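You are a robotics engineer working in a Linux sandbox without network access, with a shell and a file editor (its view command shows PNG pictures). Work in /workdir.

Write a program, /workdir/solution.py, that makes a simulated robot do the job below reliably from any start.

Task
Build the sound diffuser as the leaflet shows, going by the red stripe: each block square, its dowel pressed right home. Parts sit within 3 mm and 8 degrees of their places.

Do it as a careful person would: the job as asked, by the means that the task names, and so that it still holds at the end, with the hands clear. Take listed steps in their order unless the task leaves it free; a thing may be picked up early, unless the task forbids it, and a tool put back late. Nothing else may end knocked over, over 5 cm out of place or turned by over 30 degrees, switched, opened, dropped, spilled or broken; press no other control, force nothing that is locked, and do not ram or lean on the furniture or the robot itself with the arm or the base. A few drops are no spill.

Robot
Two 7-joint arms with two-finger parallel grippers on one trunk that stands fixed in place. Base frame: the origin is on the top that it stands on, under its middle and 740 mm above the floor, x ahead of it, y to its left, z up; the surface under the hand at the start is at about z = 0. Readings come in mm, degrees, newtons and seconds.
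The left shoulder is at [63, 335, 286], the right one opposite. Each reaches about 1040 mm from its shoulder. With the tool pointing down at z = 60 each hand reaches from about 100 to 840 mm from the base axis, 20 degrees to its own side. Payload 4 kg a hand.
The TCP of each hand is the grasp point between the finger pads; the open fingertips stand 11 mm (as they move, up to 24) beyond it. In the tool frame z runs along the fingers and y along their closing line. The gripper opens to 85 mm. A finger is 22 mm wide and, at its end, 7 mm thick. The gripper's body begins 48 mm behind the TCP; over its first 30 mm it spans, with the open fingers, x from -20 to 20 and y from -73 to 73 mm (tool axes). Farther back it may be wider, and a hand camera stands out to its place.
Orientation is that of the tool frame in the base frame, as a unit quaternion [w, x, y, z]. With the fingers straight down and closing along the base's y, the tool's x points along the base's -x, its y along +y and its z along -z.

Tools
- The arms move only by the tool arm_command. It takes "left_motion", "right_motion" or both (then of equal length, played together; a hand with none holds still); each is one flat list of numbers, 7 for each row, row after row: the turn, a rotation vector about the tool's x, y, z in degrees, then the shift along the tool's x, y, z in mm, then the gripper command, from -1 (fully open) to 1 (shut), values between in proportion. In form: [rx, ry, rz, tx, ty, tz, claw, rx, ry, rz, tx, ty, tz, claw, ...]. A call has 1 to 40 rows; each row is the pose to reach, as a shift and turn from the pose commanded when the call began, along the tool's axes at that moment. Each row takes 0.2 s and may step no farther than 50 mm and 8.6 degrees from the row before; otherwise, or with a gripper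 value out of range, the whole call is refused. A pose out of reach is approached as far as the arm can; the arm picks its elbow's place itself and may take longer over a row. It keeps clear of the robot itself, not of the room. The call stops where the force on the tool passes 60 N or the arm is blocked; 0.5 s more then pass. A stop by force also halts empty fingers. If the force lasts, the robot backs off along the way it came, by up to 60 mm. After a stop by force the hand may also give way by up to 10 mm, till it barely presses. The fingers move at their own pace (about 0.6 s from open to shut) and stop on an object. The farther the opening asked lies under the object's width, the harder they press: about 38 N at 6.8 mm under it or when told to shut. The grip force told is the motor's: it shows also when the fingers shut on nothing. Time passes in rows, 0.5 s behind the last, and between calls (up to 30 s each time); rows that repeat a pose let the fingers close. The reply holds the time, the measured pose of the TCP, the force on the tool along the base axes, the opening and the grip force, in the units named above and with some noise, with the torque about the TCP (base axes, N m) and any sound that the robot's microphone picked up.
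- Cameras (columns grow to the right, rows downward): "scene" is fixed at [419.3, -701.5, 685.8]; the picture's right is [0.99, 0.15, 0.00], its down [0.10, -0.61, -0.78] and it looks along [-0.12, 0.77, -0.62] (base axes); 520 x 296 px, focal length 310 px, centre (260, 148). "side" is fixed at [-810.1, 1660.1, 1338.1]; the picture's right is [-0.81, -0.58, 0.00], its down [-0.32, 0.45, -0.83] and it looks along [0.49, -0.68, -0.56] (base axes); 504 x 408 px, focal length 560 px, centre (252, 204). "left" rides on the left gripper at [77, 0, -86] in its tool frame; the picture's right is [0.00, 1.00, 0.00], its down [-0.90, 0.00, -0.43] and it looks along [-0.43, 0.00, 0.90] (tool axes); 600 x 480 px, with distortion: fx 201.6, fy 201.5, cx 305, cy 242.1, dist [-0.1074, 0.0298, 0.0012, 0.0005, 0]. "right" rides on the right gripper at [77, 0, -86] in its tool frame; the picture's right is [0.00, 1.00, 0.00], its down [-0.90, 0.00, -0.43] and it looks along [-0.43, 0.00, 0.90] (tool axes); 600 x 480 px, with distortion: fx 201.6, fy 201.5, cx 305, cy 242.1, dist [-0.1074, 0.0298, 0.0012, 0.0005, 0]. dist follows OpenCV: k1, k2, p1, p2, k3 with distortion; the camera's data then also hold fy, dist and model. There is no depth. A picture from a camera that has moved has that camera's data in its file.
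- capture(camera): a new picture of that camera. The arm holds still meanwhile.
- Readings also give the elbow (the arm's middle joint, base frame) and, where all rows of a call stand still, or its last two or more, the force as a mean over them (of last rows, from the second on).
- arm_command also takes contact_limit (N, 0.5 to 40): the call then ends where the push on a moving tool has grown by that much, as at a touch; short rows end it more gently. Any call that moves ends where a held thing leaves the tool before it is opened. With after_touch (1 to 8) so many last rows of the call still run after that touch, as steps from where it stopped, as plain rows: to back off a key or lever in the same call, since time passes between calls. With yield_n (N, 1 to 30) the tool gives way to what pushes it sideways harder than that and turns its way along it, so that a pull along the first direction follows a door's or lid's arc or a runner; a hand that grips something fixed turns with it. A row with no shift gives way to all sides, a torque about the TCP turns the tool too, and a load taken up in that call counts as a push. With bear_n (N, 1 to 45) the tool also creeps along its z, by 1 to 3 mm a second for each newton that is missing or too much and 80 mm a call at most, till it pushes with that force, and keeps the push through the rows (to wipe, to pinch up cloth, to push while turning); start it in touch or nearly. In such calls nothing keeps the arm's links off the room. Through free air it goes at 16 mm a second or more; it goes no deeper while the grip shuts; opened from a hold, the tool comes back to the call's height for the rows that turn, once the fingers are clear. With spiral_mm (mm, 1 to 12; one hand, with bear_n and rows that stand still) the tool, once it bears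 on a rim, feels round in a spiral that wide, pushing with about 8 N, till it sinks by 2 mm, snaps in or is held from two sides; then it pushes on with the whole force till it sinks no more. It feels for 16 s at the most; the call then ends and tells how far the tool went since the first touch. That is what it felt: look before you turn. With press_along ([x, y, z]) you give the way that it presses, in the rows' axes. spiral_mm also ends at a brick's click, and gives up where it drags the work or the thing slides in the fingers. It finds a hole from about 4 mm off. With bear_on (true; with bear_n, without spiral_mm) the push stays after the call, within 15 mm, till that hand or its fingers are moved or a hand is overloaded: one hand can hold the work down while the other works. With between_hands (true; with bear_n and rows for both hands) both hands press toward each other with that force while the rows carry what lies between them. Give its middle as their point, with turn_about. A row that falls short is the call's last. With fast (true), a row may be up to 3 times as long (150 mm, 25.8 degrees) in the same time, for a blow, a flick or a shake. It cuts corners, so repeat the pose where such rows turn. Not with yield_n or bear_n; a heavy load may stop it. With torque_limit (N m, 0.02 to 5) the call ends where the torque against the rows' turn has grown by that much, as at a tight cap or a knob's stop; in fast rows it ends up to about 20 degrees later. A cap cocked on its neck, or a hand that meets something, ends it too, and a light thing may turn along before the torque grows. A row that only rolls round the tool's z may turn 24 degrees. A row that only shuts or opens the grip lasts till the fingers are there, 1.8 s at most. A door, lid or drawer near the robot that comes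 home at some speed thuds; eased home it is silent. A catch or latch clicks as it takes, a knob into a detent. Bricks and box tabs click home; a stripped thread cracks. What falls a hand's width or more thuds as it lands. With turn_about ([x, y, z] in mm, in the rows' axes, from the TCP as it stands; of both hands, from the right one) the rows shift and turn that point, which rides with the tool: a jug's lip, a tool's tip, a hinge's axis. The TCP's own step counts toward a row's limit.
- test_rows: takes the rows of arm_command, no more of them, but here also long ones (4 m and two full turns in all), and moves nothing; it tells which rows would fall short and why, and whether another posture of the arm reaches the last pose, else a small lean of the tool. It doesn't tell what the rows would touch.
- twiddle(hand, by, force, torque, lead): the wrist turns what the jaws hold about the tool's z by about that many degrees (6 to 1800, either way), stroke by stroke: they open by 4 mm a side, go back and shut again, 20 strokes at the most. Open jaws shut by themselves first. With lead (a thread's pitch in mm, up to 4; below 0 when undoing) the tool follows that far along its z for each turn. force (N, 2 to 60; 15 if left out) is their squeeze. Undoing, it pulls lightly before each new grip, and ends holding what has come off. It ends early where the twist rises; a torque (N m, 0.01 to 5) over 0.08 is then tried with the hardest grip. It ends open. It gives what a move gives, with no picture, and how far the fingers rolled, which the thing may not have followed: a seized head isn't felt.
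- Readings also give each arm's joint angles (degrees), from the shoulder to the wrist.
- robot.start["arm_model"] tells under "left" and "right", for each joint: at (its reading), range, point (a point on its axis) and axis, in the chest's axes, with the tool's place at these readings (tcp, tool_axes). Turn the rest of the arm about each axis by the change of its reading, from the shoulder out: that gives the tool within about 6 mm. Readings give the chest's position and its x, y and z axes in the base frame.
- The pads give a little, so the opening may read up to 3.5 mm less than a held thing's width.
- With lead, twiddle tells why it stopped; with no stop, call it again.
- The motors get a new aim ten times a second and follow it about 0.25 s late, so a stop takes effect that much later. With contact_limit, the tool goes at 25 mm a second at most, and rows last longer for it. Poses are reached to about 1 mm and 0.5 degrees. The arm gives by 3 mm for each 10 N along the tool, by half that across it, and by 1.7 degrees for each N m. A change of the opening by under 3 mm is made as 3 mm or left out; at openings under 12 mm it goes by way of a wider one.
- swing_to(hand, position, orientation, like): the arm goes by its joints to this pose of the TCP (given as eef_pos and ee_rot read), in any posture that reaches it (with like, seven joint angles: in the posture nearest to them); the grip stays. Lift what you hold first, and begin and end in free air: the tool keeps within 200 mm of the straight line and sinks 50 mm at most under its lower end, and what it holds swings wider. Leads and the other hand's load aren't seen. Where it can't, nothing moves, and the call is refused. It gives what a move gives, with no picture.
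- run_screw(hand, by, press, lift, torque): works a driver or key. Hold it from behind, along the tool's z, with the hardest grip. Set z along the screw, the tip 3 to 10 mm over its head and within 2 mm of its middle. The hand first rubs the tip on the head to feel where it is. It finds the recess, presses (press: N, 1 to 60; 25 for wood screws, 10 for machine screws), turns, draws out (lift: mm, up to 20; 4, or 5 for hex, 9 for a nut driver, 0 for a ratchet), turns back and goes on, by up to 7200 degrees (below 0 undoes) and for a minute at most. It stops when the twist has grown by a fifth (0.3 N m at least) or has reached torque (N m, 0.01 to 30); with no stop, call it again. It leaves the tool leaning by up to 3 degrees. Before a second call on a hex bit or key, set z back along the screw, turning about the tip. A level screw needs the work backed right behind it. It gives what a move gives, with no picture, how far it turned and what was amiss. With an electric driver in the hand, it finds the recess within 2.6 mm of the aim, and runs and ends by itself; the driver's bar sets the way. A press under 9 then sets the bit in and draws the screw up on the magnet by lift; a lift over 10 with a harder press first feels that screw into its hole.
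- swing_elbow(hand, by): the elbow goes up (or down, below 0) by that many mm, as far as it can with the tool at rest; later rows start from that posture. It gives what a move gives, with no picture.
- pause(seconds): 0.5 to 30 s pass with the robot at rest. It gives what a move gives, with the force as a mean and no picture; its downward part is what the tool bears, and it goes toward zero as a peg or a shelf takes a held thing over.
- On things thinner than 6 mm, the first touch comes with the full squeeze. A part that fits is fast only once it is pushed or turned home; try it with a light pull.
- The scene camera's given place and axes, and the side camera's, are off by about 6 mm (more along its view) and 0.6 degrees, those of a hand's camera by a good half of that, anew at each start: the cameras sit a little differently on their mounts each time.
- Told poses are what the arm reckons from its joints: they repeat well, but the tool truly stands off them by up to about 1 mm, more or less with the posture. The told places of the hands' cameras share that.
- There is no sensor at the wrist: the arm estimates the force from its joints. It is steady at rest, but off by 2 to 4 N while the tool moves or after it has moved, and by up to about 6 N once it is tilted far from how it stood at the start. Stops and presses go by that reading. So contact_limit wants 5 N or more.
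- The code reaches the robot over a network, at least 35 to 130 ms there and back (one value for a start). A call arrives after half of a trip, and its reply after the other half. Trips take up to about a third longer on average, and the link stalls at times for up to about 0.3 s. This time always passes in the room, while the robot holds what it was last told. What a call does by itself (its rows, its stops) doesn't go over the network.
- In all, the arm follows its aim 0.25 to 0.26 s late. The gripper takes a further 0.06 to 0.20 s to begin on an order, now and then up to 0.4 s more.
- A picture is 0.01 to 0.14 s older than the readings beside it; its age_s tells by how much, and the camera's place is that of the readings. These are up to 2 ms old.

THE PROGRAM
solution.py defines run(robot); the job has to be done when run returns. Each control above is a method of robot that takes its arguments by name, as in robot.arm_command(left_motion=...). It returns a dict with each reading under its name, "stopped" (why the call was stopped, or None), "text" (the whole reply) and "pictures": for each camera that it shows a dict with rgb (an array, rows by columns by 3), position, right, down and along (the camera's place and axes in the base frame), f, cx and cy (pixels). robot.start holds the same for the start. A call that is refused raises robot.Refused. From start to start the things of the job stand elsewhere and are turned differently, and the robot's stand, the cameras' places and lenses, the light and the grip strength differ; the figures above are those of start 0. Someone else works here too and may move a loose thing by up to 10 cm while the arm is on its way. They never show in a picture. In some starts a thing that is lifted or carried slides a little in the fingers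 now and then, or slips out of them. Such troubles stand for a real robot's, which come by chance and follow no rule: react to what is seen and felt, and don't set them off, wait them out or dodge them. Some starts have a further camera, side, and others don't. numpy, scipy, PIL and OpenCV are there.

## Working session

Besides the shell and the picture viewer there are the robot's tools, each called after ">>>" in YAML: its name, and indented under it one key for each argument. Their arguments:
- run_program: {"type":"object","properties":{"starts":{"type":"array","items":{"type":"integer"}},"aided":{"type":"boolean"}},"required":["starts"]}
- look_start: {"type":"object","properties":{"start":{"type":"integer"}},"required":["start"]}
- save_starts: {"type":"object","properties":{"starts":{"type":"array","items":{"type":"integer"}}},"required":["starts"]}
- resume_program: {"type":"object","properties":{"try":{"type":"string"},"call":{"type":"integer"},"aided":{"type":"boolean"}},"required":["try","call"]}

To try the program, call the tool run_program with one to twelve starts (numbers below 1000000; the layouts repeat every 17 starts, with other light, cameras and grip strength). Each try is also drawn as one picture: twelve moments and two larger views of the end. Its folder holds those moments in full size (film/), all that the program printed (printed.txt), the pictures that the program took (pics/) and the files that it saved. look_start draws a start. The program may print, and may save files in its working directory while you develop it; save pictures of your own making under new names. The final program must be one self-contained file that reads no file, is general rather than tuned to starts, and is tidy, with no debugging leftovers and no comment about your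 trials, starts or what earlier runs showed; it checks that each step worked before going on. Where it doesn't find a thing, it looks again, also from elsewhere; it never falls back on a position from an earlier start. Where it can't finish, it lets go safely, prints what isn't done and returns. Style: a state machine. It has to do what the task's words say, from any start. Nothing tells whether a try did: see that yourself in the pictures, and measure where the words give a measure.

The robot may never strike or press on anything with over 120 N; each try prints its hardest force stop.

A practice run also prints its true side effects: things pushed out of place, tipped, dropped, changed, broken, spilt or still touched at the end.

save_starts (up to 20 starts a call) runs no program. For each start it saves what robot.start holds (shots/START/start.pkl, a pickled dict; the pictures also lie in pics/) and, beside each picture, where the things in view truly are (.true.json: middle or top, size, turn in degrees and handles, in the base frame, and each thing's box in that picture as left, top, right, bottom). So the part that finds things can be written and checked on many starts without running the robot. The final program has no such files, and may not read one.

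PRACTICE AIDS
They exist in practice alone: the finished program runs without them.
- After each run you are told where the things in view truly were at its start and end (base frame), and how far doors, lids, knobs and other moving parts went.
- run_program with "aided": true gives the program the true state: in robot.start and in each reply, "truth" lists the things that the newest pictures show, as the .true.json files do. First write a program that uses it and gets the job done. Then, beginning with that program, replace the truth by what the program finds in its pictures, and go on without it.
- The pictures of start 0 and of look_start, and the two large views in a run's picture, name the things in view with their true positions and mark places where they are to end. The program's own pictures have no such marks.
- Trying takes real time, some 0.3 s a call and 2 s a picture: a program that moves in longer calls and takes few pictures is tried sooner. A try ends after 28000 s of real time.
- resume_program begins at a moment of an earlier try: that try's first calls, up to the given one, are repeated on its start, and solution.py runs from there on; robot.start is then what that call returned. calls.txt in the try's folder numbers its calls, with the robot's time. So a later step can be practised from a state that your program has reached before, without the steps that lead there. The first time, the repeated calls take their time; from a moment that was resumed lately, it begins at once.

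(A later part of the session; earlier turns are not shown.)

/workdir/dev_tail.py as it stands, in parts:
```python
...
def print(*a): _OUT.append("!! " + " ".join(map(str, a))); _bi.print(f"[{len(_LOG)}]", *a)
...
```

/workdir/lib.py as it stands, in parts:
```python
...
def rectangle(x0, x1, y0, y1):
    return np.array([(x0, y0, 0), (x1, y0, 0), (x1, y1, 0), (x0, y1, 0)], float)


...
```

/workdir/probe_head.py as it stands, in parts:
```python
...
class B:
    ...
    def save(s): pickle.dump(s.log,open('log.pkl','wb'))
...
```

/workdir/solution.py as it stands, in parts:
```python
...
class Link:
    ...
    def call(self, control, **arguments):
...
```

View /workdir/runs/019_start115/film.png

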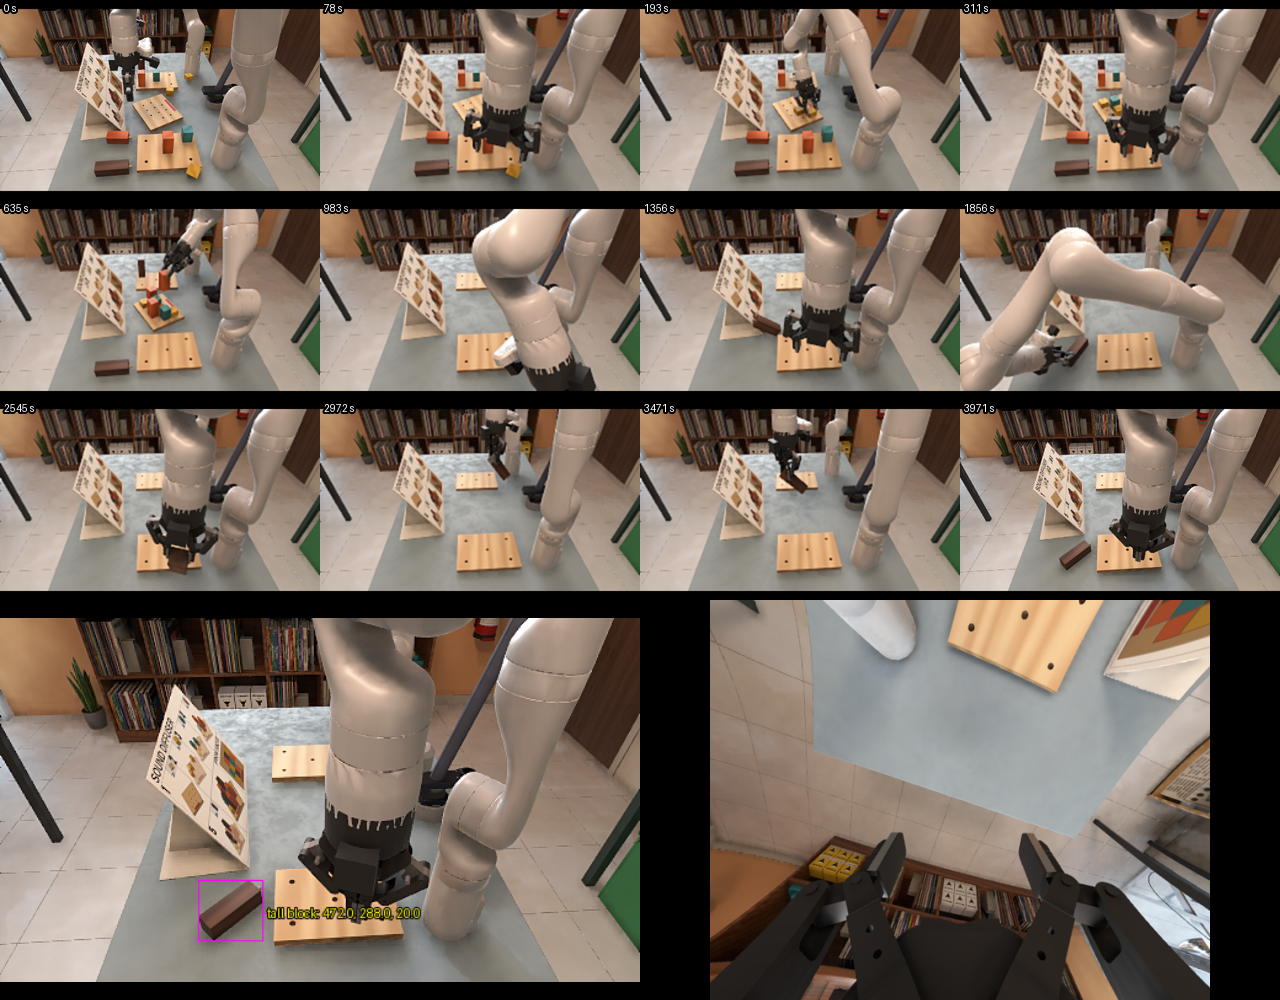

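```bash
cd /workdir; sed -n 215,345p runs/019_start115/calls.txt | awk '{printf "%s %s %s | ", $1,$2,$4} END{print ""}'; ls runs/019_start115/pics/*.png | xargs -n1 basename | sed -n 50,110p | tr '\n' ' '; cat src/h_motion.py
```

```text
215 451.8 capture | 216 455.4 arm_command | 217 456.5 pause | 218 456.6 capture | 219 460.2 arm_command | 220 462.4 arm_command | 221 479.2 arm_command | 222 483.0 arm_command | 223 484.1 pause | 224 484.2 capture | 225 486.4 arm_command | 226 487.6 pause | 227 487.7 capture | 228 491.3 arm_command | 229 493.5 arm_command | 230 510.3 arm_command | 231 514.1 arm_command | 232 515.2 pause | 233 515.3 capture | 234 517.1 arm_command | 235 518.2 pause | 236 518.3 capture | 237 522.1 arm_command | 238 524.3 arm_command | 239 541.1 arm_command | 240 544.2 arm_command | 241 545.4 arm_command | 242 547.2 arm_command | 243 550.6 arm_command | 244 551.8 pause | 245 551.9 capture | 246 561.9 swing_to | 247 566.2 swing_to | 248 568.2 swing_to | 249 569.5 swing_to | 250 570.9 arm_command | 251 572.0 pause | 252 572.1 capture | 253 576.4 arm_command | 254 578.0 arm_command | 255 585.1 arm_command | 256 586.2 pause | 257 586.3 capture | 258 588.6 swing_to | 259 589.7 pause | 260 589.8 capture | 261 592.2 arm_command | 262 595.3 arm_command | 263 596.8 arm_command | 264 599.6 arm_command | 265 600.7 pause | 266 600.8 capture | 267 603.1 swing_to | 268 607.4 swing_to | 269 611.0 swing_to | 270 612.4 arm_command | 271 613.5 pause | 272 613.6 capture | 273 617.8 arm_command | 274 619.4 arm_command | 275 621.9 arm_command | 276 623.0 pause | 277 623.1 capture | 278 628.5 swing_to | 279 630.8 swing_to | 280 631.9 pause | 281 632.0 capture | 282 634.4 arm_command | 283 635.5 pause | 284 635.6 capture | 285 641.0 arm_command | 286 643.1 arm_command | 287 649.8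 arm_command | 288 651.2 arm_command | 289 654.1 arm_command | 290 655.2 pause | 291 655.3 capture | 292 658.1 arm_command | 293 659.5 arm_command | 294 660.8 arm_command | 295 661.8 arm_command | 296 662.8 arm_command | 297 664.6 arm_command | 298 667.4 arm_command | 299 668.5 pause | 300 668.6 capture | 301 677.1 swing_to | 302 681.4 swing_to | 303 682.8 arm_command | 304 683.9 pause | 305 684.0 capture | 306 688.2 arm_command | 307 689.8 arm_command | 308 692.3 arm_command | 309 693.4 pause | 310 693.5 capture | 311 695.9 swing_to | 312 697.9 swing_to | 313 699.0 pause | 314 699.1 capture | 315 701.5 arm_command | 316 702.6 pause | 317 702.7 capture | 318 708.4 arm_command | 319 710.6 arm_command | 320 713.6 arm_command | 321 714.8 arm_command | 322 716.6 arm_command | 323 719.1 arm_command | 324 720.2 pause | 325 720.3 capture | 326 728.9 swing_to | 327 731.5 swing_to | 328 732.9 arm_command | 329 734.0 pause | 330 734.1 capture | 331 738.3 arm_command | 332 740.4 arm_command | 333 742.8 arm_command | 334 743.9 pause | 335 744.0 capture | 336 747.3 swing_to | 337 748.4 pause | 338 748.5 capture | 339 750.9 arm_command | 340 753.7 arm_command | 341 755.1 arm_command | 342 758.6 arm_command | 343 759.7 pause | 344 759.8 capture | 345 762.0 swing_to | 
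1077_left.png 1080_left.png 1083_left.png 1086_left.png 108_left.png 1090_right.png 1093_right.png 1097_right.png 1100_right.png 1104_left.png 1108_left.png 1111_left.png 1114_left.png 1117_left.png 111_left.png 1120_right.png 1123_right.png 1126_right.png 1129_right.png 1132_left.png 1135_left.png 1138_left.png 1141_left.png 1145_right.png 1148_right.png 1151_right.png 1154_right.png 1159_left.png 1162_left.png 1165_left.png 1168_left.png 1172_right.png 1175_right.png 1178_right.png 1181_right.png 1185_left.png 1188_left.png 1191_left.png 1194_left.png 1197_left.png 119_left.png 1200_right.png 1203_right.png 1206_right.png 1209_right.png 1212_left.png 1215_left.png 1219_left.png 1222_left.png 1225_left.png 1228_right.png 1231_right.png 1234_right.png 1237_right.png 1240_left.png 1243_left.png 1246_left.png 1249_left.png 1253_right.png 1256_right.png 1259_right.png # ---------------------------------------------------------------------------------- moving

ROW_SECONDS = 0.2
TOUCH_FORCE = 8.0
GIVE = 0.35  # mm that the hand yields for each newton
REST = (280, 520, 330, 70)  # where an idle hand waits: x, y, z and yaw, counted outward


class Link:
    """The connection to the robot, with its newest readings."""

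    def __init__(self, robot):
        self.robot, self.readings = robot, robot.start
        self.heard_snap = False  # a dowel snaps as it goes home

    def call(self, control, **arguments):
        try:
            reply = getattr(self.robot, control)(**arguments)
        except self.robot.Refused as refusal:
            raise NoWay(f"{control} was refused: {refusal}") from refusal
        self.heard_snap |= "snap" in str(reply.get("heard"))
        if "left_eef_pos" in reply:
            self.readings = reply
        return reply


class Arm:
    def __init__(self, link, side):
        self.link, self.side, self.outward = link, side, 1 if side == "left" else -1
        start = link.readings
        chest = frame(start["chest position"], start["chest axes"])
        self.kinematics = Kinematics(start["arm_model"][side], chest)
        self.mount = Mount()
        self.claw = -1.0
        self.idle_force = self.reading("wrist_force")
        self.held = None  # the block between the fingers
        self.grip = None  # the tool's pose in that block's frame
        self.rest = self.kinematics.easiest_posture(self.own_side(*REST))

    def own_side(self, x, y, z, yaw):
        """A pose with the tool pointing down; y and yaw count outward."""
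        return shift(x, self.outward * y, z) @ turn("z", self.outward * yaw) @ DOWN

    def reading(self, name):
        return np.array(self.link.readings[f"{self.side}_{name}"], float)

    @property
    def joints(self):
        return self.reading("joint angles")

    @property
    def opening(self):
        return float(np.clip(self.reading("opening"), 0, FULL_OPENING))

    @property
    def pose(self):
        axes = Rotation.from_quat(np.roll(self.reading("ee_rot"), -1)).as_matrix().T
        return frame(self.reading("eef_pos"), axes)

    @property
    def load(self):
        return Block(self.held.kind, inverse(self.grip)).boxes if self.held else Boxes()

    @property
    def shape(self):
        return hand_shape(self.opening) + self.load

    def is_at(self, joints, near=5.0):
        """Whether the arm has about this posture, with the tool within so many mm of its place."""
        off = to_vector(inverse(self.pose) @ self.kinematics.chain(joints[None])[0][0])
        return max(length(off[:3]), 2 * length(off[3:])) < near and alike(self.joints, joints, 25)

    def holds(self, width):
        return self.claw == 1 and width - 5 < self.opening < width + 3

    def take(self, block):
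        """Notes a block as held, in the one of its frames whose y is the fingers' closing line."""
        grips = QUARTER_TURNS @ inverse(block.pose) @ self.pose
        grip = grips[grips[:, 1, 1].argmax()]
        lean = np.degrees(np.arctan2(-grip[0, 2], -grip[2, 2]))
        self.held, self.grip = block, shift(grip[0, 3], 0, grip[2, 3]) @ turn("y", lean) @ DOWN

    def check_load(self):
        if self.held and not self.holds(WIDTH):
            kind, self.held = self.held.kind, None
            raise Hindered(f"the {kind} block has slipped out of the fingers")

    def boxes(self, joints):
        """The whole arm in a posture."""
        tool, balls = self.kinematics.body(joints[None])
        links = Boxes(shift(*balls[0].T), np.full(balls[0].shape, 0.9 * LINK_RADIUS))
        return self.shape.at(tool[0]) + links + self.kinematics.column

    def play(self, rows, **options):
        motion = [float(n) for row in rows for n in (*np.roll(to_vector(row), 3), self.claw)]
        return self.link.call("arm_command", **{f"{self.side}_motion": motion}, **options)

    def glide(self, *goals, speed, **options):
        """Goes straight from pose to pose, at about so many mm a second."""
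        stops = inverse(self.pose) @ np.array([self.pose, *goals])
        step = max(speed * ROW_SECONDS, length(np.diff(place_of(stops), axis=0)).sum() / 24)
        rows = [row for leg in zip(stops, stops[1:]) for row in line_between(*leg, step)]
        return self.play([*rows, stops[-1]], **options)

    def feel(self, *goals, speed=25.0, force=TOUCH_FORCE):
        """Goes through the poses unless it touches something; tells whether it got there."""
        return not self.glide(*goals, speed=speed, contact_limit=force)["stopped"]

    def bear_down(self, force, seconds, aside=(0, 0), **options):
        """Pushes straight down for a while, first going aside by so much in x and y."""
        shares = np.minimum(np.arange(1, round(seconds / ROW_SECONDS) + 1) / 3, 1)
        self.play(shift(*np.outer(aside @ self.pose[:2, :3], shares)), bear_n=force,
                  press_along=(-self.pose[2, :3]).tolist(), **options)

    def push_home(self, force):
        """Pushes until a dowel snaps, taking back what the hand strays sideways under the load."""
        start = self.pose
        for _ in range(3):
            if not self.link.heard_snap:
                self.bear_down(force, 2.4, np.clip((start - self.pose)[:2, 3], -4, 4))

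    def ease_off(self):
        """Takes back a push by as much as the arm has given under it."""
        excess = self.reading("wrist_force")[2] - self.idle_force[2]
        if excess > 5:
            self.glide(shift(z=GIVE * excess) @ self.pose, speed=25)

    def set_opening(self, opening):
        claw = 1 - 2 * opening / FULL_OPENING
        if claw != self.claw:
            self.claw = claw
            self.play(3 * [np.eye(4)])

    def swing(self, joints):
        """Goes to a posture by the joints; tells whether the robot took the order."""
        goal = self.kinematics.chain(joints[None])[0][0]
        quaternion = np.roll(Rotation.from_matrix(goal[:3, :3]).as_quat(), 1)
        try:
            reply = self.link.call("swing_to", hand=self.side, position=place_of(goal).tolist(),
                                   orientation=quaternion.tolist(), like=joints.tolist())
        except NoWay:
            self.kinematics.refused.append((self.joints, joints))
            note("refused", self.joints, joints)
            return False
        self.check_load()
        if length(place_of(self.pose) - place_of(goal)) > 8:
            raise Hindered(f"the {self.side} arm fell short: {reply['stopped']}")
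        return True

    def look(self, screens):
        self.link.call("pause", seconds=0.5)
        self.idle_force = self.reading("wrist_force")
        picture = self.link.call("capture", camera=self.side)["pictures"][self.side]
        hand = fingers(self.opening) + PALM
        return View(picture, self.mount, hand, screens + self.kinematics.column)
```

```bash
cd /workdir; cat > gal.py <<'E'
import sys,glob,os
from PIL import Image, ImageDraw
run,a,b=sys.argv[1],int(sys.argv[2]),int(sys.argv[3])
calls=[l.split() for l in open(f'runs/{run}/calls.txt')]
caps=[(int(c[0]),c[1]) for c in calls if len(c)>3 and c[3]=='capture']
fs=sorted((f for f in glob.glob(f'runs/{run}/pics/*.png') if not os.path.basename(f).startswith('000')),key=lambda f:int(os.path.basename(f).split('_')[0]))
print(len(caps),len(fs))
sel=[(c,f) for c,f in zip(caps,fs) if a<=c[0]<=b]
n=4 if len(sel)>6 else 3 if len(sel)>4 else 2;w=1600//n;h=w*4//5
W=Image.new('RGB',(1600,h*((len(sel)+n-1)//n)))
for i,(c,f) in enumerate(sel):
    im=Image.open(f).convert('RGB').resize((w,h),Image.LANCZOS);d=ImageDraw.Draw(im);d.rectangle((0,0,230,13),fill='black');d.text((2,1),f'call {c[0]} {c[1]}s {os.path.basename(f)}',fill='yellow');W.paste(im,((i%n)*w,(i//n)*h))
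W.save('/tmp/g.png')
E
python3 gal.py 019_start115 310 392; sed -n 345,430p runs/019_start115/calls.txt | awk '{printf "%s %s %s | ", $1,$2,substr($4,1,3)} END{print ""}'
```

```text
544 544
345 762.0 swi | 346 764.3 swi | 347 765.7 arm | 348 766.8 pau | 349 767.0 cap | 350 771.2 arm | 351 772.8 arm | 352 775.2 arm | 353 776.3 pau | 354 776.4 cap | 355 779.0 swi | 356 783.5 swi | 357 784.6 pau | 358 784.7 cap | 359 788.3 arm | 360 789.4 pau | 361 789.5 cap | 362 794.7 arm | 363 796.9 arm | 364 813.7 arm | 365 819.4 arm | 366 820.5 pau | 367 820.6 cap | 368 826.1 swi | 369 827.2 pau | 370 827.3 cap | 371 834.4 swi | 372 835.5 pau | 373 835.6 cap | 374 840.6 swi | 375 841.7 pau | 376 841.8 cap | 377 845.4 swi | 378 846.5 pau | 379 846.6 cap | 380 851.0 swi | 381 852.6 arm | 382 853.7 pau | 383 853.8 cap | 384 860.9 swi | 385 862.0 pau | 386 862.1 cap | 387 867.1 swi | 388 868.2 pau | 389 868.3 cap | 390 871.9 swi | 391 873.0 pau | 392 873.1 cap | 393 878.8 swi | 394 879.9 pau | 395 880.0 cap | 396 883.7 swi | 397 884.8 pau | 398 884.9 cap | 399 886.8 swi | 400 888.7 swi | 401 889.8 pau | 402 889.9 cap | 403 894.4 swi | 404 895.5 pau | 405 895.7 cap | 406 897.3 swi | 407 902.5 swi | 408 903.6 pau | 409 903.8 cap | 410 907.5 swi | 411 908.6 pau | 412 908.7 cap | 413 911.6 swi | 414 912.8 pau | 415 912.9 cap | 416 917.4 swi | 417 918.5 pau | 418 918.6 cap | 419 920.8 swi | 420 925.1 swi | 421 926.2 pau | 422 926.3 cap | 423 933.3 swi | 424 934.5 pau | 425 934.5 cap | 426 941.0 swi | 427 942.1 pau | 428 942.3 cap | 429 944.8 swi | 430 945.9 pau | 
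```

View /tmp/g.png

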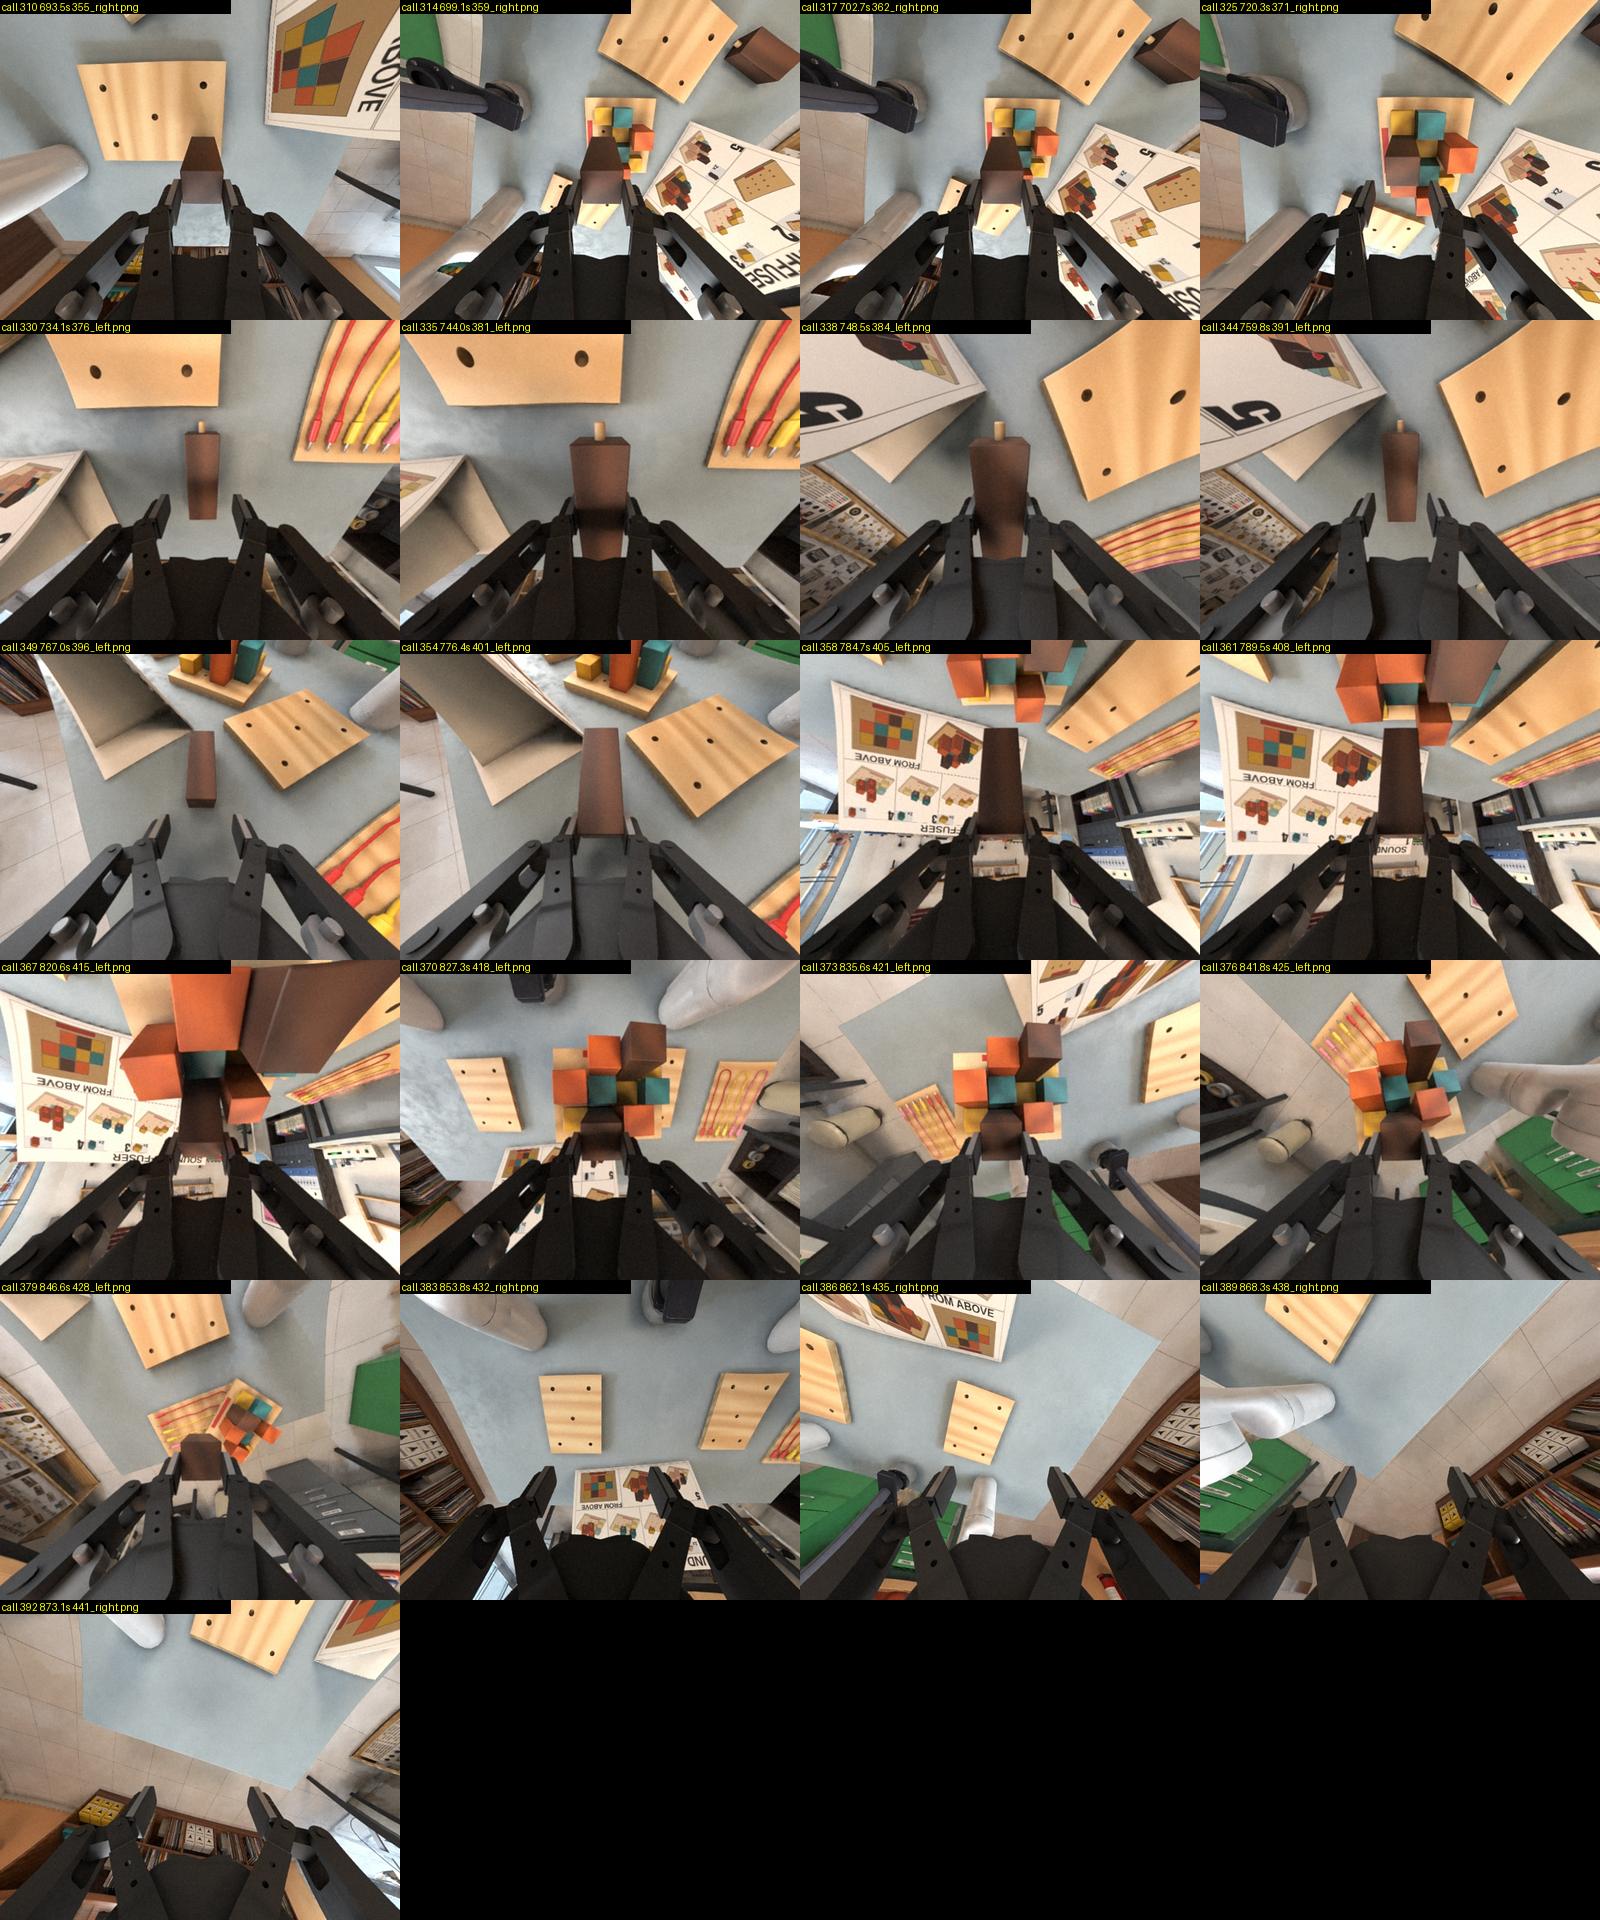

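```bash
cd /workdir && cp solution.py final_018.py; cat mkprobe.sh mk.sh mkfinal.sh; ls; cat dev.py; cat tr.sh; cat summ.py
```

```text
#!/bin/bash
# mkprobe.sh RUN < body
cp lib.py solution.py
python3 - $1 <<'P'
import pickle,sys
s,_,_=pickle.load(open(f'runs/{sys.argv[1]}/log.pkl','rb'))
open('solution.py','a').write("\nMODEL="+repr(s['arm_model'])+"""
def arm_of(robot,side):
    link=Link(robot); link.readings={"arm_model":MODEL,**robot.start}
    return Arm(link,side)
def truth(a,name,near):
    r=a.link.call("capture",camera=a.side)
    print([(t["centre"],t["tilt"],t["foot_top_z"]) for t in r["truth"] if (name in t["name"] and length(np.array(t["centre"])-near)<30) or "backing" in t["name"]], place_of(a.pose), a.reading("wrist_force"))
""")
P
#!/bin/bash
cd /workdir
cat src/[a-z]_*.py dev_tail.py > solution.py
[ -n "$1" ] && echo "$1" >> solution.py
(cat src/[a-z]_*.py; echo 'def note(*a): print("     ",*[f"{x:.2f}" if isinstance(x,(float,np.floating)) else x for x in a]) if VERBOSE else None'; echo 'VERBOSE=[]'; echo 'np.set_printoptions(precision=1, suppress=True, linewidth=250)') > lib.py
python3 -c "import solution"
#!/bin/bash
cd /workdir
./mk.sh
cat src/[a-z]_*.py | grep -v 'note(' > solution.py
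python3 -c "import solution"
collect_tail.py
data.py
dev.py
dev_tail.py
e1.py
ed.py
final_018.py
gal.py
layouts.pkl
lib.py
lib0.py
lib1.py
m1.py
m2.py
m3.py
m4.py
mk.sh
mkfinal.sh
mkprobe.sh
mlib.py
mont.py
pa.txt
pb.txt
pics
probe_base.py
probe_head.py
runs
samples.pkl
shots
solution.py
src
src_bak
st_a.txt
start0
summ.py
t.py
t1.py
t9.py
t9b.py
t_bias.py
t_cal.py
t_col.py
t_dow.py
t_end.py
t_gall.py
t_gerr.py
t_grip.py
t_ground.py
t_gset.py
t_job.py
t_plan.py
t_ref.py
t_route.py
t_seat.py
t_stress.py
t_surv.py
t_sw.py
t_tables.py
t_tilt.py
t_tilt2.py
t_unused.py
t_v.py
t_v2.py
t_v3.py
t_vis.py
t_x.py
tables.pkl
tables2.pkl
tr.sh
v
import os;os.environ['OMP_NUM_THREADS']=os.environ['OPENBLAS_NUM_THREADS']='1'
from lib import *
import lib,pickle,json,glob,sys,time
from mont import mont
PAL=np.array([(0,0,0),(70,70,70),(170,170,170),(150,200,230),(0,0,255),(0,255,255),(160,160,0),(0,128,255),(90,20,120)],np.uint8)
class Run:
    def __init__(s,name):
        s.dir=sorted(glob.glob(f'runs/*{name}'))[-1];s.start,s.log,s.snap=pickle.load(open(s.dir+'/log.pkl','rb'))
        files=[f for f in sorted(glob.glob(s.dir+'/pics/*.png'),key=lambda f:int(os.path.basename(f).split('_')[0])) if '/000_' not in f]
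        s.files=dict(zip([i+1 for i,l in enumerate(s.log) if l[0]=='capture'],files))
    def picture(s,n):
        f=s.files[n];p=json.load(open(f[:-3]+'json'));p['rgb']=cv2.imread(f)[...,::-1];return p
    def truth(s,n): return [t for t in s.log[n-1][2].get('truth',[]) if 'centre' in t]
    def builder(s,n):
        k=s.snap[n]
        class R: start={**s.start,**s.log[n-2][2]}
        b=Builder(R);t=b.table
        t.backing,t.leaflet,t.filled,t.loose,t.ground,t.spots=k['backing'],k['leaflet'],list(k['filled']),[Block(*x) for x in k['loose']],k['ground'],k['spots']
        for a in b.arms:
            a.mount.error=[x for x in s.snap.values() if x['side']==a.side][-1]['mount'];a.mount.calibrated=True
        b.arm=a=b.arms[k['side']=='right']
        if k['held']: a.held=Block(*k['block']);a.grip=k['grip']
        b.block=a.held or (k['block'] and min(t.loose,key=lambda x:length(place_of(x.pose)-place_of(k['block'][1])),default=None))
        o=b.planner.other(a)
        return b,View(s.picture(n),a.mount,fingers(k['opening'])+PALM,o.boxes(o.joints)+MAST+a.kinematics.column)
def draw(v,B,sc=2,marks=(),im=None):
    im=cv2.resize(np.ascontiguousarray(v.lens['rgb'][...,::-1] if im is None else im),None,fx=sc,fy=sc,interpolation=cv2.INTER_CUBIC)
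    for c in B.corners():
        for a,b in BOX_EDGES:
            u=(v.project(np.linspace(c[a],c[b],8))+.5)*sc-.5
            if abs(u).max()<900*sc: cv2.polylines(im,[np.rint(u*16).astype(np.int32)],False,(255,0,0),1,cv2.LINE_AA,4)
    m=cv2.resize((v.labels==HIDDEN).astype(np.uint8),None,fx=sc,fy=sc,interpolation=0)
    cv2.drawContours(im,cv2.findContours(m,cv2.RETR_LIST,1)[0],-1,(0,255,0),1)
    for mk in marks:
        for u in mk.pixels: cv2.circle(im,tuple(np.rint((u+.5)*sc-.5).astype(int).tolist()),2,(0,0,255),-1)
    return im
def crop(im,v,p,r,sc):
    u=np.clip(v.project(np.array([p],float))[0],r,v.size-r).astype(int);return im[(u[1]-r)*sc:(u[1]+r)*sc,(u[0]-r)*sc:(u[0]+r)*sc]
if __name__=='__main__':
    R=Run(sys.argv[1]);ims=[];mode=sys.argv[2]
    for n in map(int,sys.argv[3:]):
        n=min(R.snap,key=lambda k:abs(k-n));b,v=R.builder(n);B=b.table.boxes()+b.arm.load.at(v.tool)
        if mode=='full': ims.append(draw(v,B,1)[:400])
        elif mode=='raw': ims.append(v.lens['rgb'][:400,:,::-1])
        elif mode=='lab': ims+=[v.lens['rgb'][:400,:,::-1],draw(v,B,1,im=PAL[v.labels])[:400]]
        else: ims.append(crop(draw(v,B,2),v,place_of(v.tool@inverse(b.arm.grip) if b.arm.held else b.block.pose),110,2))
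    mont(ims,min(len(ims),2 if mode=='lab' or len(ims)==4 else 3))
#!/bin/bash
# tr.sh RUN FROM TO [grep]
awk -v a=$2 -v b=$3 '{if (match($0,/^   #[0-9]+/)) n=substr($0,5,RLENGTH-4)+0; if (n>=a && n<=b) print}' runs/*$1/trace.txt | grep -E "${4:-.}" | sed -E "s/stopped in row [0-9]+ \([a-z]+ hand\): //; s/the force on the tool changed by as much as was asked.* err.*/touch/; s/; the commanded.*//; s/arm_c //; s/\{'contact_limit': ([0-9]+)[.0]*\}/<\1/; s/ +/ /g; s/it sank and bears again, or is held from two sides/sank/" | cut -c1-150
import sys,re,glob
# one line per job
for d in sorted(sum([glob.glob(f'runs/{a}') for a in sys.argv[1:]],[])):
    print('==',d)
    line=''
    L=open(d+'/trace.txt').read().split('\n')
    for i,l in enumerate(L):
        if l.startswith('JOB'):
            if line: print(line)
            m=re.match(r'JOB (\w+) .* (left|right) cost (\S+) phi (\S+) cam (\S+) lean (\S+) open (\S+) -> (.*)',l)
            line=f"{m[1][:4]} {m[2][0]} c{m[3]} p{m[4]}{'+' if float(m[5])>0.1 else '-' if float(m[5])<-0.1 else ''} {m[8].replace(' ','') if m[8][0]=='(' else 'tug' if float(m[7])<35 else 'lay'} "+L[i+1].split()[-1]+':' if i+1<len(L) and L[i+1] else ''
        elif l.startswith('== insert'): line+=' I'
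        elif l.startswith('== press'): line+=' PRESS'
        elif l.startswith('== lay_down'): line+=' L'
        elif l.strip().startswith('rise'): line+=f" {float(l.split()[1]):.1f}"+('*' if 'snap' in L[i-1] else '')
        elif l.strip().startswith('proud'): line+=f" proud{float(l.split()[1]):.1f}"+('*' if 'snap' in L[i-1] else '')
        elif l.strip().startswith('grip '):
            v=[float(x) for x in l[l.index('[')+1:l.index(']')].split()]
            if max(map(abs,v))>3: line+=f" g({v[0]:.0f},{v[2]:.0f},{v[4]:.0f})"
        elif l.strip().startswith('seated'):
            v=[float(x) for x in l[l.index('[')+1:l.index(']')].split()]
            if float(l.split()[1])<0.7 or max(map(abs,v))>1.6: line+=f" seated{l.split()[1]}{v}"
        elif l.startswith('!!'): line+=' '+l[:70]
    print(line)
```

```bash
cd /workdir && grep -n 'note(' src/*.py; cat src/f_table.py
```

```text
src/e_things.py:218:    note("grip", _, to_vector(inverse(block.pose) @ pose))
src/e_things.py:280:            note("block", kind, place_of(block.pose), merit, len(block.views))
src/e_things.py:332:    note("rough backing", place_of(pose), yaw_of(pose), score)
src/e_things.py:385:    note("backing", support(marks, pose), [(len(m), m.sought) for m in marks[:2]], place_of(pose), yaw_of(pose))
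src/e_things.py:408:    note("mount", numbers, [(len(m)//2, round(float(np.median(np.abs(m.misses(pose)))),2)) for m in marks])
src/f_table.py:109:            if length(sight) < 450 and unit(sight)[2] > 0.25 and share < 0.85: note("confirm", name, place_of(pose), share)
src/f_table.py:127:        note("seated", fit, off)
src/f_table.py:140:        note("close", block.kind, fits[0][0], fits[1][0], to_vector(inverse(block.pose) @ pose))
src/h_motion.py:143:            note("refused", self.joints, joints)
src/j_builder.py:194:            note("rise", self.rise())
src/j_builder.py:197:                note("rise", self.rise())
src/j_builder.py:200:                note("rise", self.rise())
src/j_builder.py:264:        note("proud", proud)
# ---------------------------------------------------------------------------------- the table

@dataclass
class Table:
    """What is known of the things on the table."""
    backing: np.ndarray = None
    leaflet: np.ndarray = None
    loose: list = field(default_factory=list)
    filled: list = field(default_factory=list)
    # Places that looked wrong, and from where; a thing found there once more is not doubted again.
    doubted: list = field(default_factory=list)
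    # The height to keep above at each cell of the map, and where a block could be laid down.
    ground: np.ndarray = field(default_factory=lambda: np.full(MAP_SHAPE, UNSEEN_HEIGHT))
    spots: np.ndarray = field(default_factory=lambda: np.zeros((0, 3)))

    @property
    def board(self):
        return Boxes(shift(z=-BACKING_HALF[2])[None], BACKING_HALF[None]).at(self.backing)

    @property
    def seated(self):
        return seated_blocks(self.backing, self.filled)

    def open_cells(self, kind):
        return [cell for cell in PLAN if PLAN[cell] == kind and cell not in self.filled]

    def loose_of(self, kind):
        return [block for block in self.loose if block.kind == kind]

    @property
    def due(self):
        """The kind of block whose turn it is."""
        return next((kind for kind in HEIGHT if self.open_cells(kind)), None)

    def missing(self, held):
        return {kind: len(self.open_cells(kind)) - len(self.loose_of(kind))
                - (held is not None and held.kind == kind) for kind in HEIGHT}

    def way_down(self, cell):
        """Shifts from a seat by which a block comes down, keeping off each neighbour's top edge."""
        stops = []
        for kind, height in reversed(HEIGHT.items()):
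            others = [other for other in self.filled if PLAN[other] == kind]
            offsets = np.array([cell] + others) - cell
            offsets = offsets[np.abs(offsets).max(1) <= 1]
            if len(offsets) > 1:
                aside = self.backing[:3, :2] @ -np.sign(offsets.T @ (3 - np.abs(offsets).sum(1)))
                stops += [aside + (height + 9) * UP, aside + (height - 6) * UP]
        return shift(*np.transpose(stops + [(DOWEL_LENGTH + 5) * UP]))

    def cell_under(self, block):
        """The open cell of its kind in which a block stands square, home or not."""
        for cell in self.open_cells(block.kind):
            off = inverse(seat(self.backing, cell)) @ block.pose
            if (length(off[:2, 3]) < 9 and off[2, 3] < DOWEL_LENGTH - 3 and off[2, 2] > 0.99
                    and abs((yaw_of(off) + 45) % 90 - 45) < 8):
                return cell
        return None

    def boxes(self, without=()):
        if self.backing is None:
            return Boxes()
        loose = [block.boxes for block in self.loose if block not in without]
        return sum(loose, self.board + bodies(self.seated) + leaflet_boxes(self.leaflet))

    def find_fixtures(self, views):
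        overhead = Overhead(views)
        backing, leaflet = find_backing(overhead, self.filled), find_leaflet(overhead)
        if backing is None or leaflet is None:
            return False
        _, self.backing = refine_backing(views, backing, self.filled, Boxes())
        self.leaflet = leaflet
        self.ground = np.minimum(self.ground, BOARD_TOP + HEIGHT["tall"])
        return True

    def calibrate(self, arm, views):
        calibrate(arm.mount, [view for view in views if view.mount is arm.mount], self.backing)
        if not arm.mount.calibrated or not self.find_fixtures(views):
            raise Hindered(f"the {arm.side} camera's views of the backing disagree")

    def find_loose(self, views, arms, rng):
        bases = MAST + arms[0].kinematics.column + arms[1].kinematics.column
        before, self.loose = self.loose, []
        wanted = self.missing(arms[0].held or arms[1].held)
        self.loose = find_blocks(views, wanted, self.screens() + bases, rng)
        for block in self.loose:
            orient_block(block, self.screens(block))
            block.times_shifted = sum(old.times_shifted for old in before
                                      if length(place_of(old.pose) - place_of(block.pose)) < 25)
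        self.map_ground(views, bases)

    def screens(self, block=None):
        """All that may hide a block or the backing from a camera."""
        others = [other for other in self.loose if other is not block]
        return bodies(self.seated + others) + leaflet_boxes(self.leaflet)[:1]

    def confirm(self, view, arm):
        """Checks that the things near enough to be seen well are where they were."""
        load = arm.load.at(view.tool).grown(2.0)
        screens, board = self.screens() + load, placed(backing_pattern(self.filled), self.backing)
        sheet = leaflet_agreement(view, self.leaflet, screens)
        things = [(f"a {block.kind} block", block.pose, 0.4,
                   view.agreement(block.pattern, self.screens(block) + load))
                  for block in self.loose]
        things += [("the backing", self.backing, 0.7, view.agreement(board, screens, 0.5)),
                   ("the leaflet", self.leaflet, 0.58, sheet)]
        for name, pose, least, share in things:
            sight, case = view.eye - place_of(pose), np.r_[place_of(pose), view.eye / 8]
            if length(sight) < 450 and unit(sight)[2] > 0.25 and share < 0.85: note("confirm", name, place_of(pose), share)
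            if (share < least and length(sight) < 450 and unit(sight)[2] > 0.25
                    and all(length(case - other) > 10 for other in self.doubted)):
                self.doubted.append(case)
                raise Hindered(f"{name} is not where it was")

    def track_backing(self, view, arm):
        screens = bodies(self.loose) + arm.load.at(view.tool).grown(1.0)
        fit, pose = refine_backing([view], self.backing, self.filled, screens)
        if fit < 0.4:
            raise Hindered("the backing does not show as it should")
        self.backing = pose

    def seated_pose(self, block, cell, view):
        """The block's pose if the view shows it home at a cell, or else None."""
        home = seat(self.backing, cell)
        fit, pose = refine_seated_block(block, home, view, self.screens(block))
        off = to_vector(inverse(home) @ pose)
        note("seated", fit, off)
        near = length(off[:2]) < 5 and off[2] < 3 and length(off[3:]) < 7
        return pose if fit > 0.4 and near else None

    def look_closely(self, block, view, rng):
        """Corrects a loose block's pose by a view from close by."""
        screens = self.screens(block)
        block.views = [view] + block.views[:4]
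        views = block.views[:3]
        nearby = climb(rating(block, [view] + views, screens), np.array(4 * [block.pose]),
                       (4, 4, 4, 5, 5, 5), 12, rng)
        fits = [refine_block(block, pose, views, screens) for pose in (block.pose, nearby)]
        fit, pose = fits[int(fits[1][0] > fits[0][0] + 0.05)]
        note("close", block.kind, fits[0][0], fits[1][0], to_vector(inverse(block.pose) @ pose))
        off_colour = view.agreement(Block(block.kind, pose).pattern, screens) < 0.25
        if fit < 0.45 or (off_colour and refine_block(block, pose, [view], screens)[0] < 0.65):
            raise Hindered(f"the {block.kind} block does not show as it should")
        block.pose = pose
        orient_block(block, screens, trust=1.0)

    def map_ground(self, views, bases):
        """Maps the racks and other boards, and the bare spots on them and on the table."""
        things = self.boxes()
        wood, bare = np.zeros((2,) + MAP_SHAPE)
        for view in views:
            labels = np.where(view.covered_by(things.grown(3.0)), HIDDEN, view.labels)
            labels = view.label_at(MAP_POINTS + BOARD_TOP * UP, labels)
            weight = unit(view.eye - MAP_POINTS)[..., 2] ** 3
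            wood += weight * np.isin(labels, (WOOD, RED, YELLOW))
            bare += weight * np.isin(labels, (PALE, OTHER))
        seen = wood + bare > 0.1
        nearest = ndimage.distance_transform_edt(~seen, return_distances=False, return_indices=True)
        boards = ndimage.binary_opening(ndimage.binary_closing(wood > bare), iterations=2)
        boards = ndimage.binary_dilation(boards, iterations=4, mask=wood > bare)[tuple(nearest)]
        points = MAP_POINTS.reshape(-1, 3)
        covered = things.distances(points + 10 * UP).min(0).reshape(MAP_SHAPE) < 12
        under_backing = self.board.distances(points)[0].reshape(MAP_SHAPE) < 4
        self.ground = BOARD_TOP * ndimage.binary_dilation(boards & ~under_backing)

        feet = np.transpose(map_cells((things + bases).corners().reshape(-1, 3)))[:, ::-1]
        on_table = cv2.fillConvexPoly(np.zeros(MAP_SHAPE, np.uint8),
                                      cv2.convexHull(feet.astype(np.int32)), 1) > 0
        free = on_table & seen & ~covered
        room = CELL * sum(map(ndimage.distance_transform_edt, (free & boards, free & ~boards)))
        spots = []
        while room.max() > 30 and len(spots) < 24:
            cell = np.unravel_index(room.argmax(), MAP_SHAPE)
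            spots.append(MAP_POINTS[cell] + self.ground[cell] * UP)
            room[length(MAP_POINTS - MAP_POINTS[cell]) < 55] = 0
        self.spots = np.reshape(spots, (-1, 3))
```

```bash
cd /workdir && ./mk.sh && ls runs | grep -E 'start(13|30|47)$' && cat dev_tail.py && ./mkprobe.sh $(ls runs | grep -E 'start(13|30|47)$' | tail -1) && cat >> solution.py <<'E'
def run(robot):
    print(robot.start.get("text"))
    a=arm_of(robot,"left"); a.claw=1
    for cam in ("left","scene"):
        r=a.link.call("capture",camera=cam)
        print([{k:v for k,v in t.items() if k!='box'} for t in r["truth"] if "tall" in t["name"] or "backing" in t["name"]])
    print(a.pose*[[100,100,100,1]])
E
```

```text
006_start13
012_start13
015_start30


# ---- development only
import pickle as _pk, time as _time, traceback as _tb, builtins as _bi, copy as _copy
np.set_printoptions(precision=1, suppress=True, linewidth=250)
_LOG, _OUT, _T = [], [], [0.0]
def _f(a): return f"{a:.2f}" if isinstance(a, (float, np.floating)) else str(a)
def note(*a): _OUT.append("      " + " ".join(map(_f, a)))
def print(*a): _OUT.append("!! " + " ".join(map(str, a))); _bi.print(f"[{len(_LOG)}]", *a)
_call = Link.call
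def _logged(self, control, **k):
    r = _call(self, control, **k)
    _LOG.append((control, k, {a: b for a, b in r.items() if a != "pictures"}))
    side = k.get("hand") or ("left" if "left_motion" in k else "right" if "right_motion" in k else None)
    if "time" in r: _T[0] = r["time"]
    if side:
        extra = {a: b for a, b in k.items() if a in ("contact_limit", "bear_n")}
        off = np.abs(np.array(k["like"]) - r[side + "_joint angles"]).max().round(1) if "like" in k else ""
        _OUT.append(f"   #{len(_LOG)} {control[:5]} {side[0]} {extra or ''} {r[side+'_eef_pos']} F{r[side+'_wrist_force']} o{r[side+'_opening']} {off} {r.get('heard') or ''} {(r['stopped'] or '')[:110]}")
    if control == "capture": _OUT.append(f"   #{len(_LOG)} pic {k['camera']}")
    return r
Link.call = _logged
_glide = Arm.glide
def _g(self, *a, **k):
    r = _glide(self, *a, **k); goal = a[-1]
    _OUT[-1] += f" err{place_of(self.pose) - place_of(goal)} {length(to_vector(inverse(goal) @ self.pose)[3:]):.2f}"
    return r
Arm.glide = _g
_SNAP = {}
_look = Builder.look
def _l(self, arm):
    v = _look(self, arm); t = self.table
    _SNAP[len(_LOG)] = dict(side=arm.side, state=_STATE[0], mount=arm.mount.error, opening=arm.opening, held=arm.held and arm.held.kind, grip=arm.grip,
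        backing=t.backing, leaflet=t.leaflet, filled=list(t.filled), loose=[(b.kind, b.pose) for b in t.loose], joints={a.side: a.joints for a in self.arms},
        block=self.block and (self.block.kind, self.block.pose), ground=t.ground, spots=t.spots, cell=self.placing and self.placing.cell, goal=self.placing and self.placing.goal)
    return v
Builder.look = _l
_STATE = [None]
def _wrap(name):
    f = getattr(Builder, name)
    def g(self):
        _STATE[0] = name; _OUT.append(f"== {name} t={_T[0]:.0f} #{len(_LOG)}")
        s = f(self)
        if name == "choose" and s is State.APPROACH:
            j = self.job; tool = j.block.pose @ j.grip
            _OUT.append(f"JOB {j.block.kind} {place_of(j.block.pose)} axis{j.block.pose[:3,2]} {j.arm.side} cost {j.cost:.1f} phi {np.degrees(np.arccos(np.clip(-j.grip[2,2],-1,1))):.0f} cam {j.grip[2,0]:.1f} lean {np.degrees(np.arccos(np.clip(-tool[2,2],-1,1))):.0f} open {j.opening} -> {j.placing.cell or place_of(j.placing.goal)}")
        if name == "choose": _save()
        if _STOP and _STOP(self, name): return State.DONE
        return s
    setattr(Builder, name, g)
for _s in State:
    if _s is not State.DONE: _wrap(_s.name.lower())
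_STOP = lambda b, name: b.setbacks > 5 or _T[0] > 1800
def _save():
    open("trace.txt", "w").write("\n".join(_OUT) + "\n"); _pk.dump((_START[0], _LOG, _SNAP), open("log.pkl", "wb"))
_START = []
def run(robot):
    _START.append({k: v for k, v in robot.start.items() if k != "pictures"})
    try: Builder(robot).build()
    except Exception: print(_tb.format_exc()[-900:])
    finally: _save(); _bi.print("sim time", _T[0], "calls", len(_LOG))
```

>>> resume_program:
  try: "019_start115"
  call: 364
  aided: true

```text
start 115: the program ran to its end; ended at 814 s after 2 calls; force stops 0; side effects: tile block is still touched; picture: runs/020_start115/film.png
truly, at the start (base frame, mm): diffuser backing middle [303.0, 42.0, 10.0], turned -64.0 degrees; long block middle [273.0, 282.0, 59.0], turned -90.0 degrees; tall block middle [476.0, 350.0, 20.0], turned -89.0 degrees; short block middle [190.0, 382.0, 21.0], turned 154.0 degrees; medium block middle [188.0, 232.0, 44.0], turned -90.0 degrees; short block middle [94.0, -236.0, 22.0], turned -69.0 degrees; medium block middle [290.0, -230.0, 44.0], turned -90.0 degrees; long block middle [469.0, 208.0, 22.0], turned 85.0 degrees; short block middle [220.0, -108.0, 20.0], turned 105.0 degrees; tall block middle [375.0, -280.0, 74.0], turned -90.0 degrees; long block middle [375.0, -180.0, 59.0], turned -90.0 degrees; diffuser leaflet middle [565.0, -22.0, 133.0], turned -84.0 degrees; block rack middle [273.0, 282.0, 10.0], turned -90.0 degrees; block stand middle [290.0, -230.0, 10.0], turned -90.0 degrees; red mini jack plug middle [419.0, 500.0, 13.0], turned -90.0 degrees; red mini jack plug middle [419.0, 530.0, 13.0], turned -90.0 degrees
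truly, at the end (base frame, mm): diffuser backing middle [294.0, 40.0, 10.0], turned -63.0 degrees; long block middle [322.0, 79.0, 59.0], turned -152.0 degrees; tall block middle [341.0, 40.0, 77.0], turned -60.0 degrees; short block middle [228.0, 78.0, 29.0], turned 117.0 degrees; medium block middle [303.0, 21.0, 44.0], turned -62.0 degrees; short block middle [285.0, 59.0, 29.0], turned 28.0 degrees; medium block middle [266.0, 97.0, 44.0], turned -63.0 degrees; long block middle [266.0, 3.0, 59.0], turned 117.0 degrees; short block middle [360.0, 3.0, 29.0], turned 117.0 degrees; tall block middle [247.0, 40.0, 74.0], turned -64.0 degrees; long block middle [322.0, -16.0, 59.0], turned -62.0 degrees; diffuser leaflet middle [565.0, -23.0, 133.0], turned -84.0 degrees; block rack middle [273.0, 282.0, 10.0], turned -90.0 degrees; block stand middle [290.0, -230.0, 10.0], turned -90.0 degrees
time: 813.7
left_eef_pos: [330.0, 32.7, 145.6]
left_ee_rot: [0.374, -0.233, 0.892, 0.103]
left_wrist_force: [3.5, -0.5, 6.9]
left_mean force: [3.43, -1.92, 5.62]
left_ft_torque: [0.64, 0.07, 0.37]
left_opening: 40.0
left_finger_force: 30.0
left_joint angles: [78.3, 35.9, -1.0, 111.5, 50.2, 62.8, 35.3]
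left_elbow: [114.9, 90.2, 627.0]
right_eef_pos: [279.8, -519.9, 330.1]
right_ee_rot: [-0.001, 0.573, 0.82, 0.0]
right_wrist_force: [0.4, 1.2, -0.2]
right_mean force: [0.4, 1.19, -0.19]
right_ft_torque: [-0.08, 0.06, -0.06]
right_opening: 52.4
right_finger_force: 0.0
right_joint angles: [-37.5, -2.3, 3.4, 104.5, 0.2, 77.9, 150.9]
right_elbow: [44.0, -324.1, 706.0]
left joints allow a turn about the tool's z of: [150.0, -200.0]
the left tool went since the first touch: [2.3, 0.1, -3.6]
chest position: [-0.1, 0.1, 285.7]
chest axes: [[1.0, 0.0, 0.0001], [0.0, 1.0, 0.0], [-0.0001, 0.0, 1.0]]
[{'name': 'diffuser backing', 'centre': [294.0, 40.0, 10.0], 'size': [208.0, 174.0, 20.0], 'yaw': -63.0, 'tilt': 0, 'foot_top_z': [0.0, 20.0]}, {'name': 'tall block', 'centre': [341.0, 40.0, 77.0], 'size': [40.0, 40.0, 133.0], 'yaw': -60.0, 'tilt': 1, 'foot_top_z': [11.0, 144.0]}, {'name': 'tall block', 'centre': [247.0, 40.0, 74.0], 'size': [40.0, 40.0, 133.0], 'yaw': -64.0, 'tilt': 0, 'foot_top_z': [7.0, 140.0]}]
[{'name': 'diffuser backing', 'centre': [294.0, 40.0, 10.0], 'size': [208.0, 174.0, 20.0], 'yaw': -63.0, 'tilt': 0, 'foot_top_z': [0.0, 20.0]}, {'name': 'tall block', 'centre': [341.0, 40.0, 77.0], 'size': [40.0, 40.0, 133.0], 'yaw': -60.0, 'tilt': 1, 'foot_top_z': [11.0, 144.0]}, {'name': 'tall block', 'centre': [247.0, 40.0, 74.0], 'size': [40.0, 40.0, 133.0], 'yaw': -64.0, 'tilt': 0, 'foot_top_z': [7.0, 140.0]}]
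[[-61.2 -49.3  61.9 330. ]
 [-33.8  87.   35.8  32.7]
 [-71.5   0.9 -69.9 145.6]
 [  0.    0.    0.    1. ]]
```

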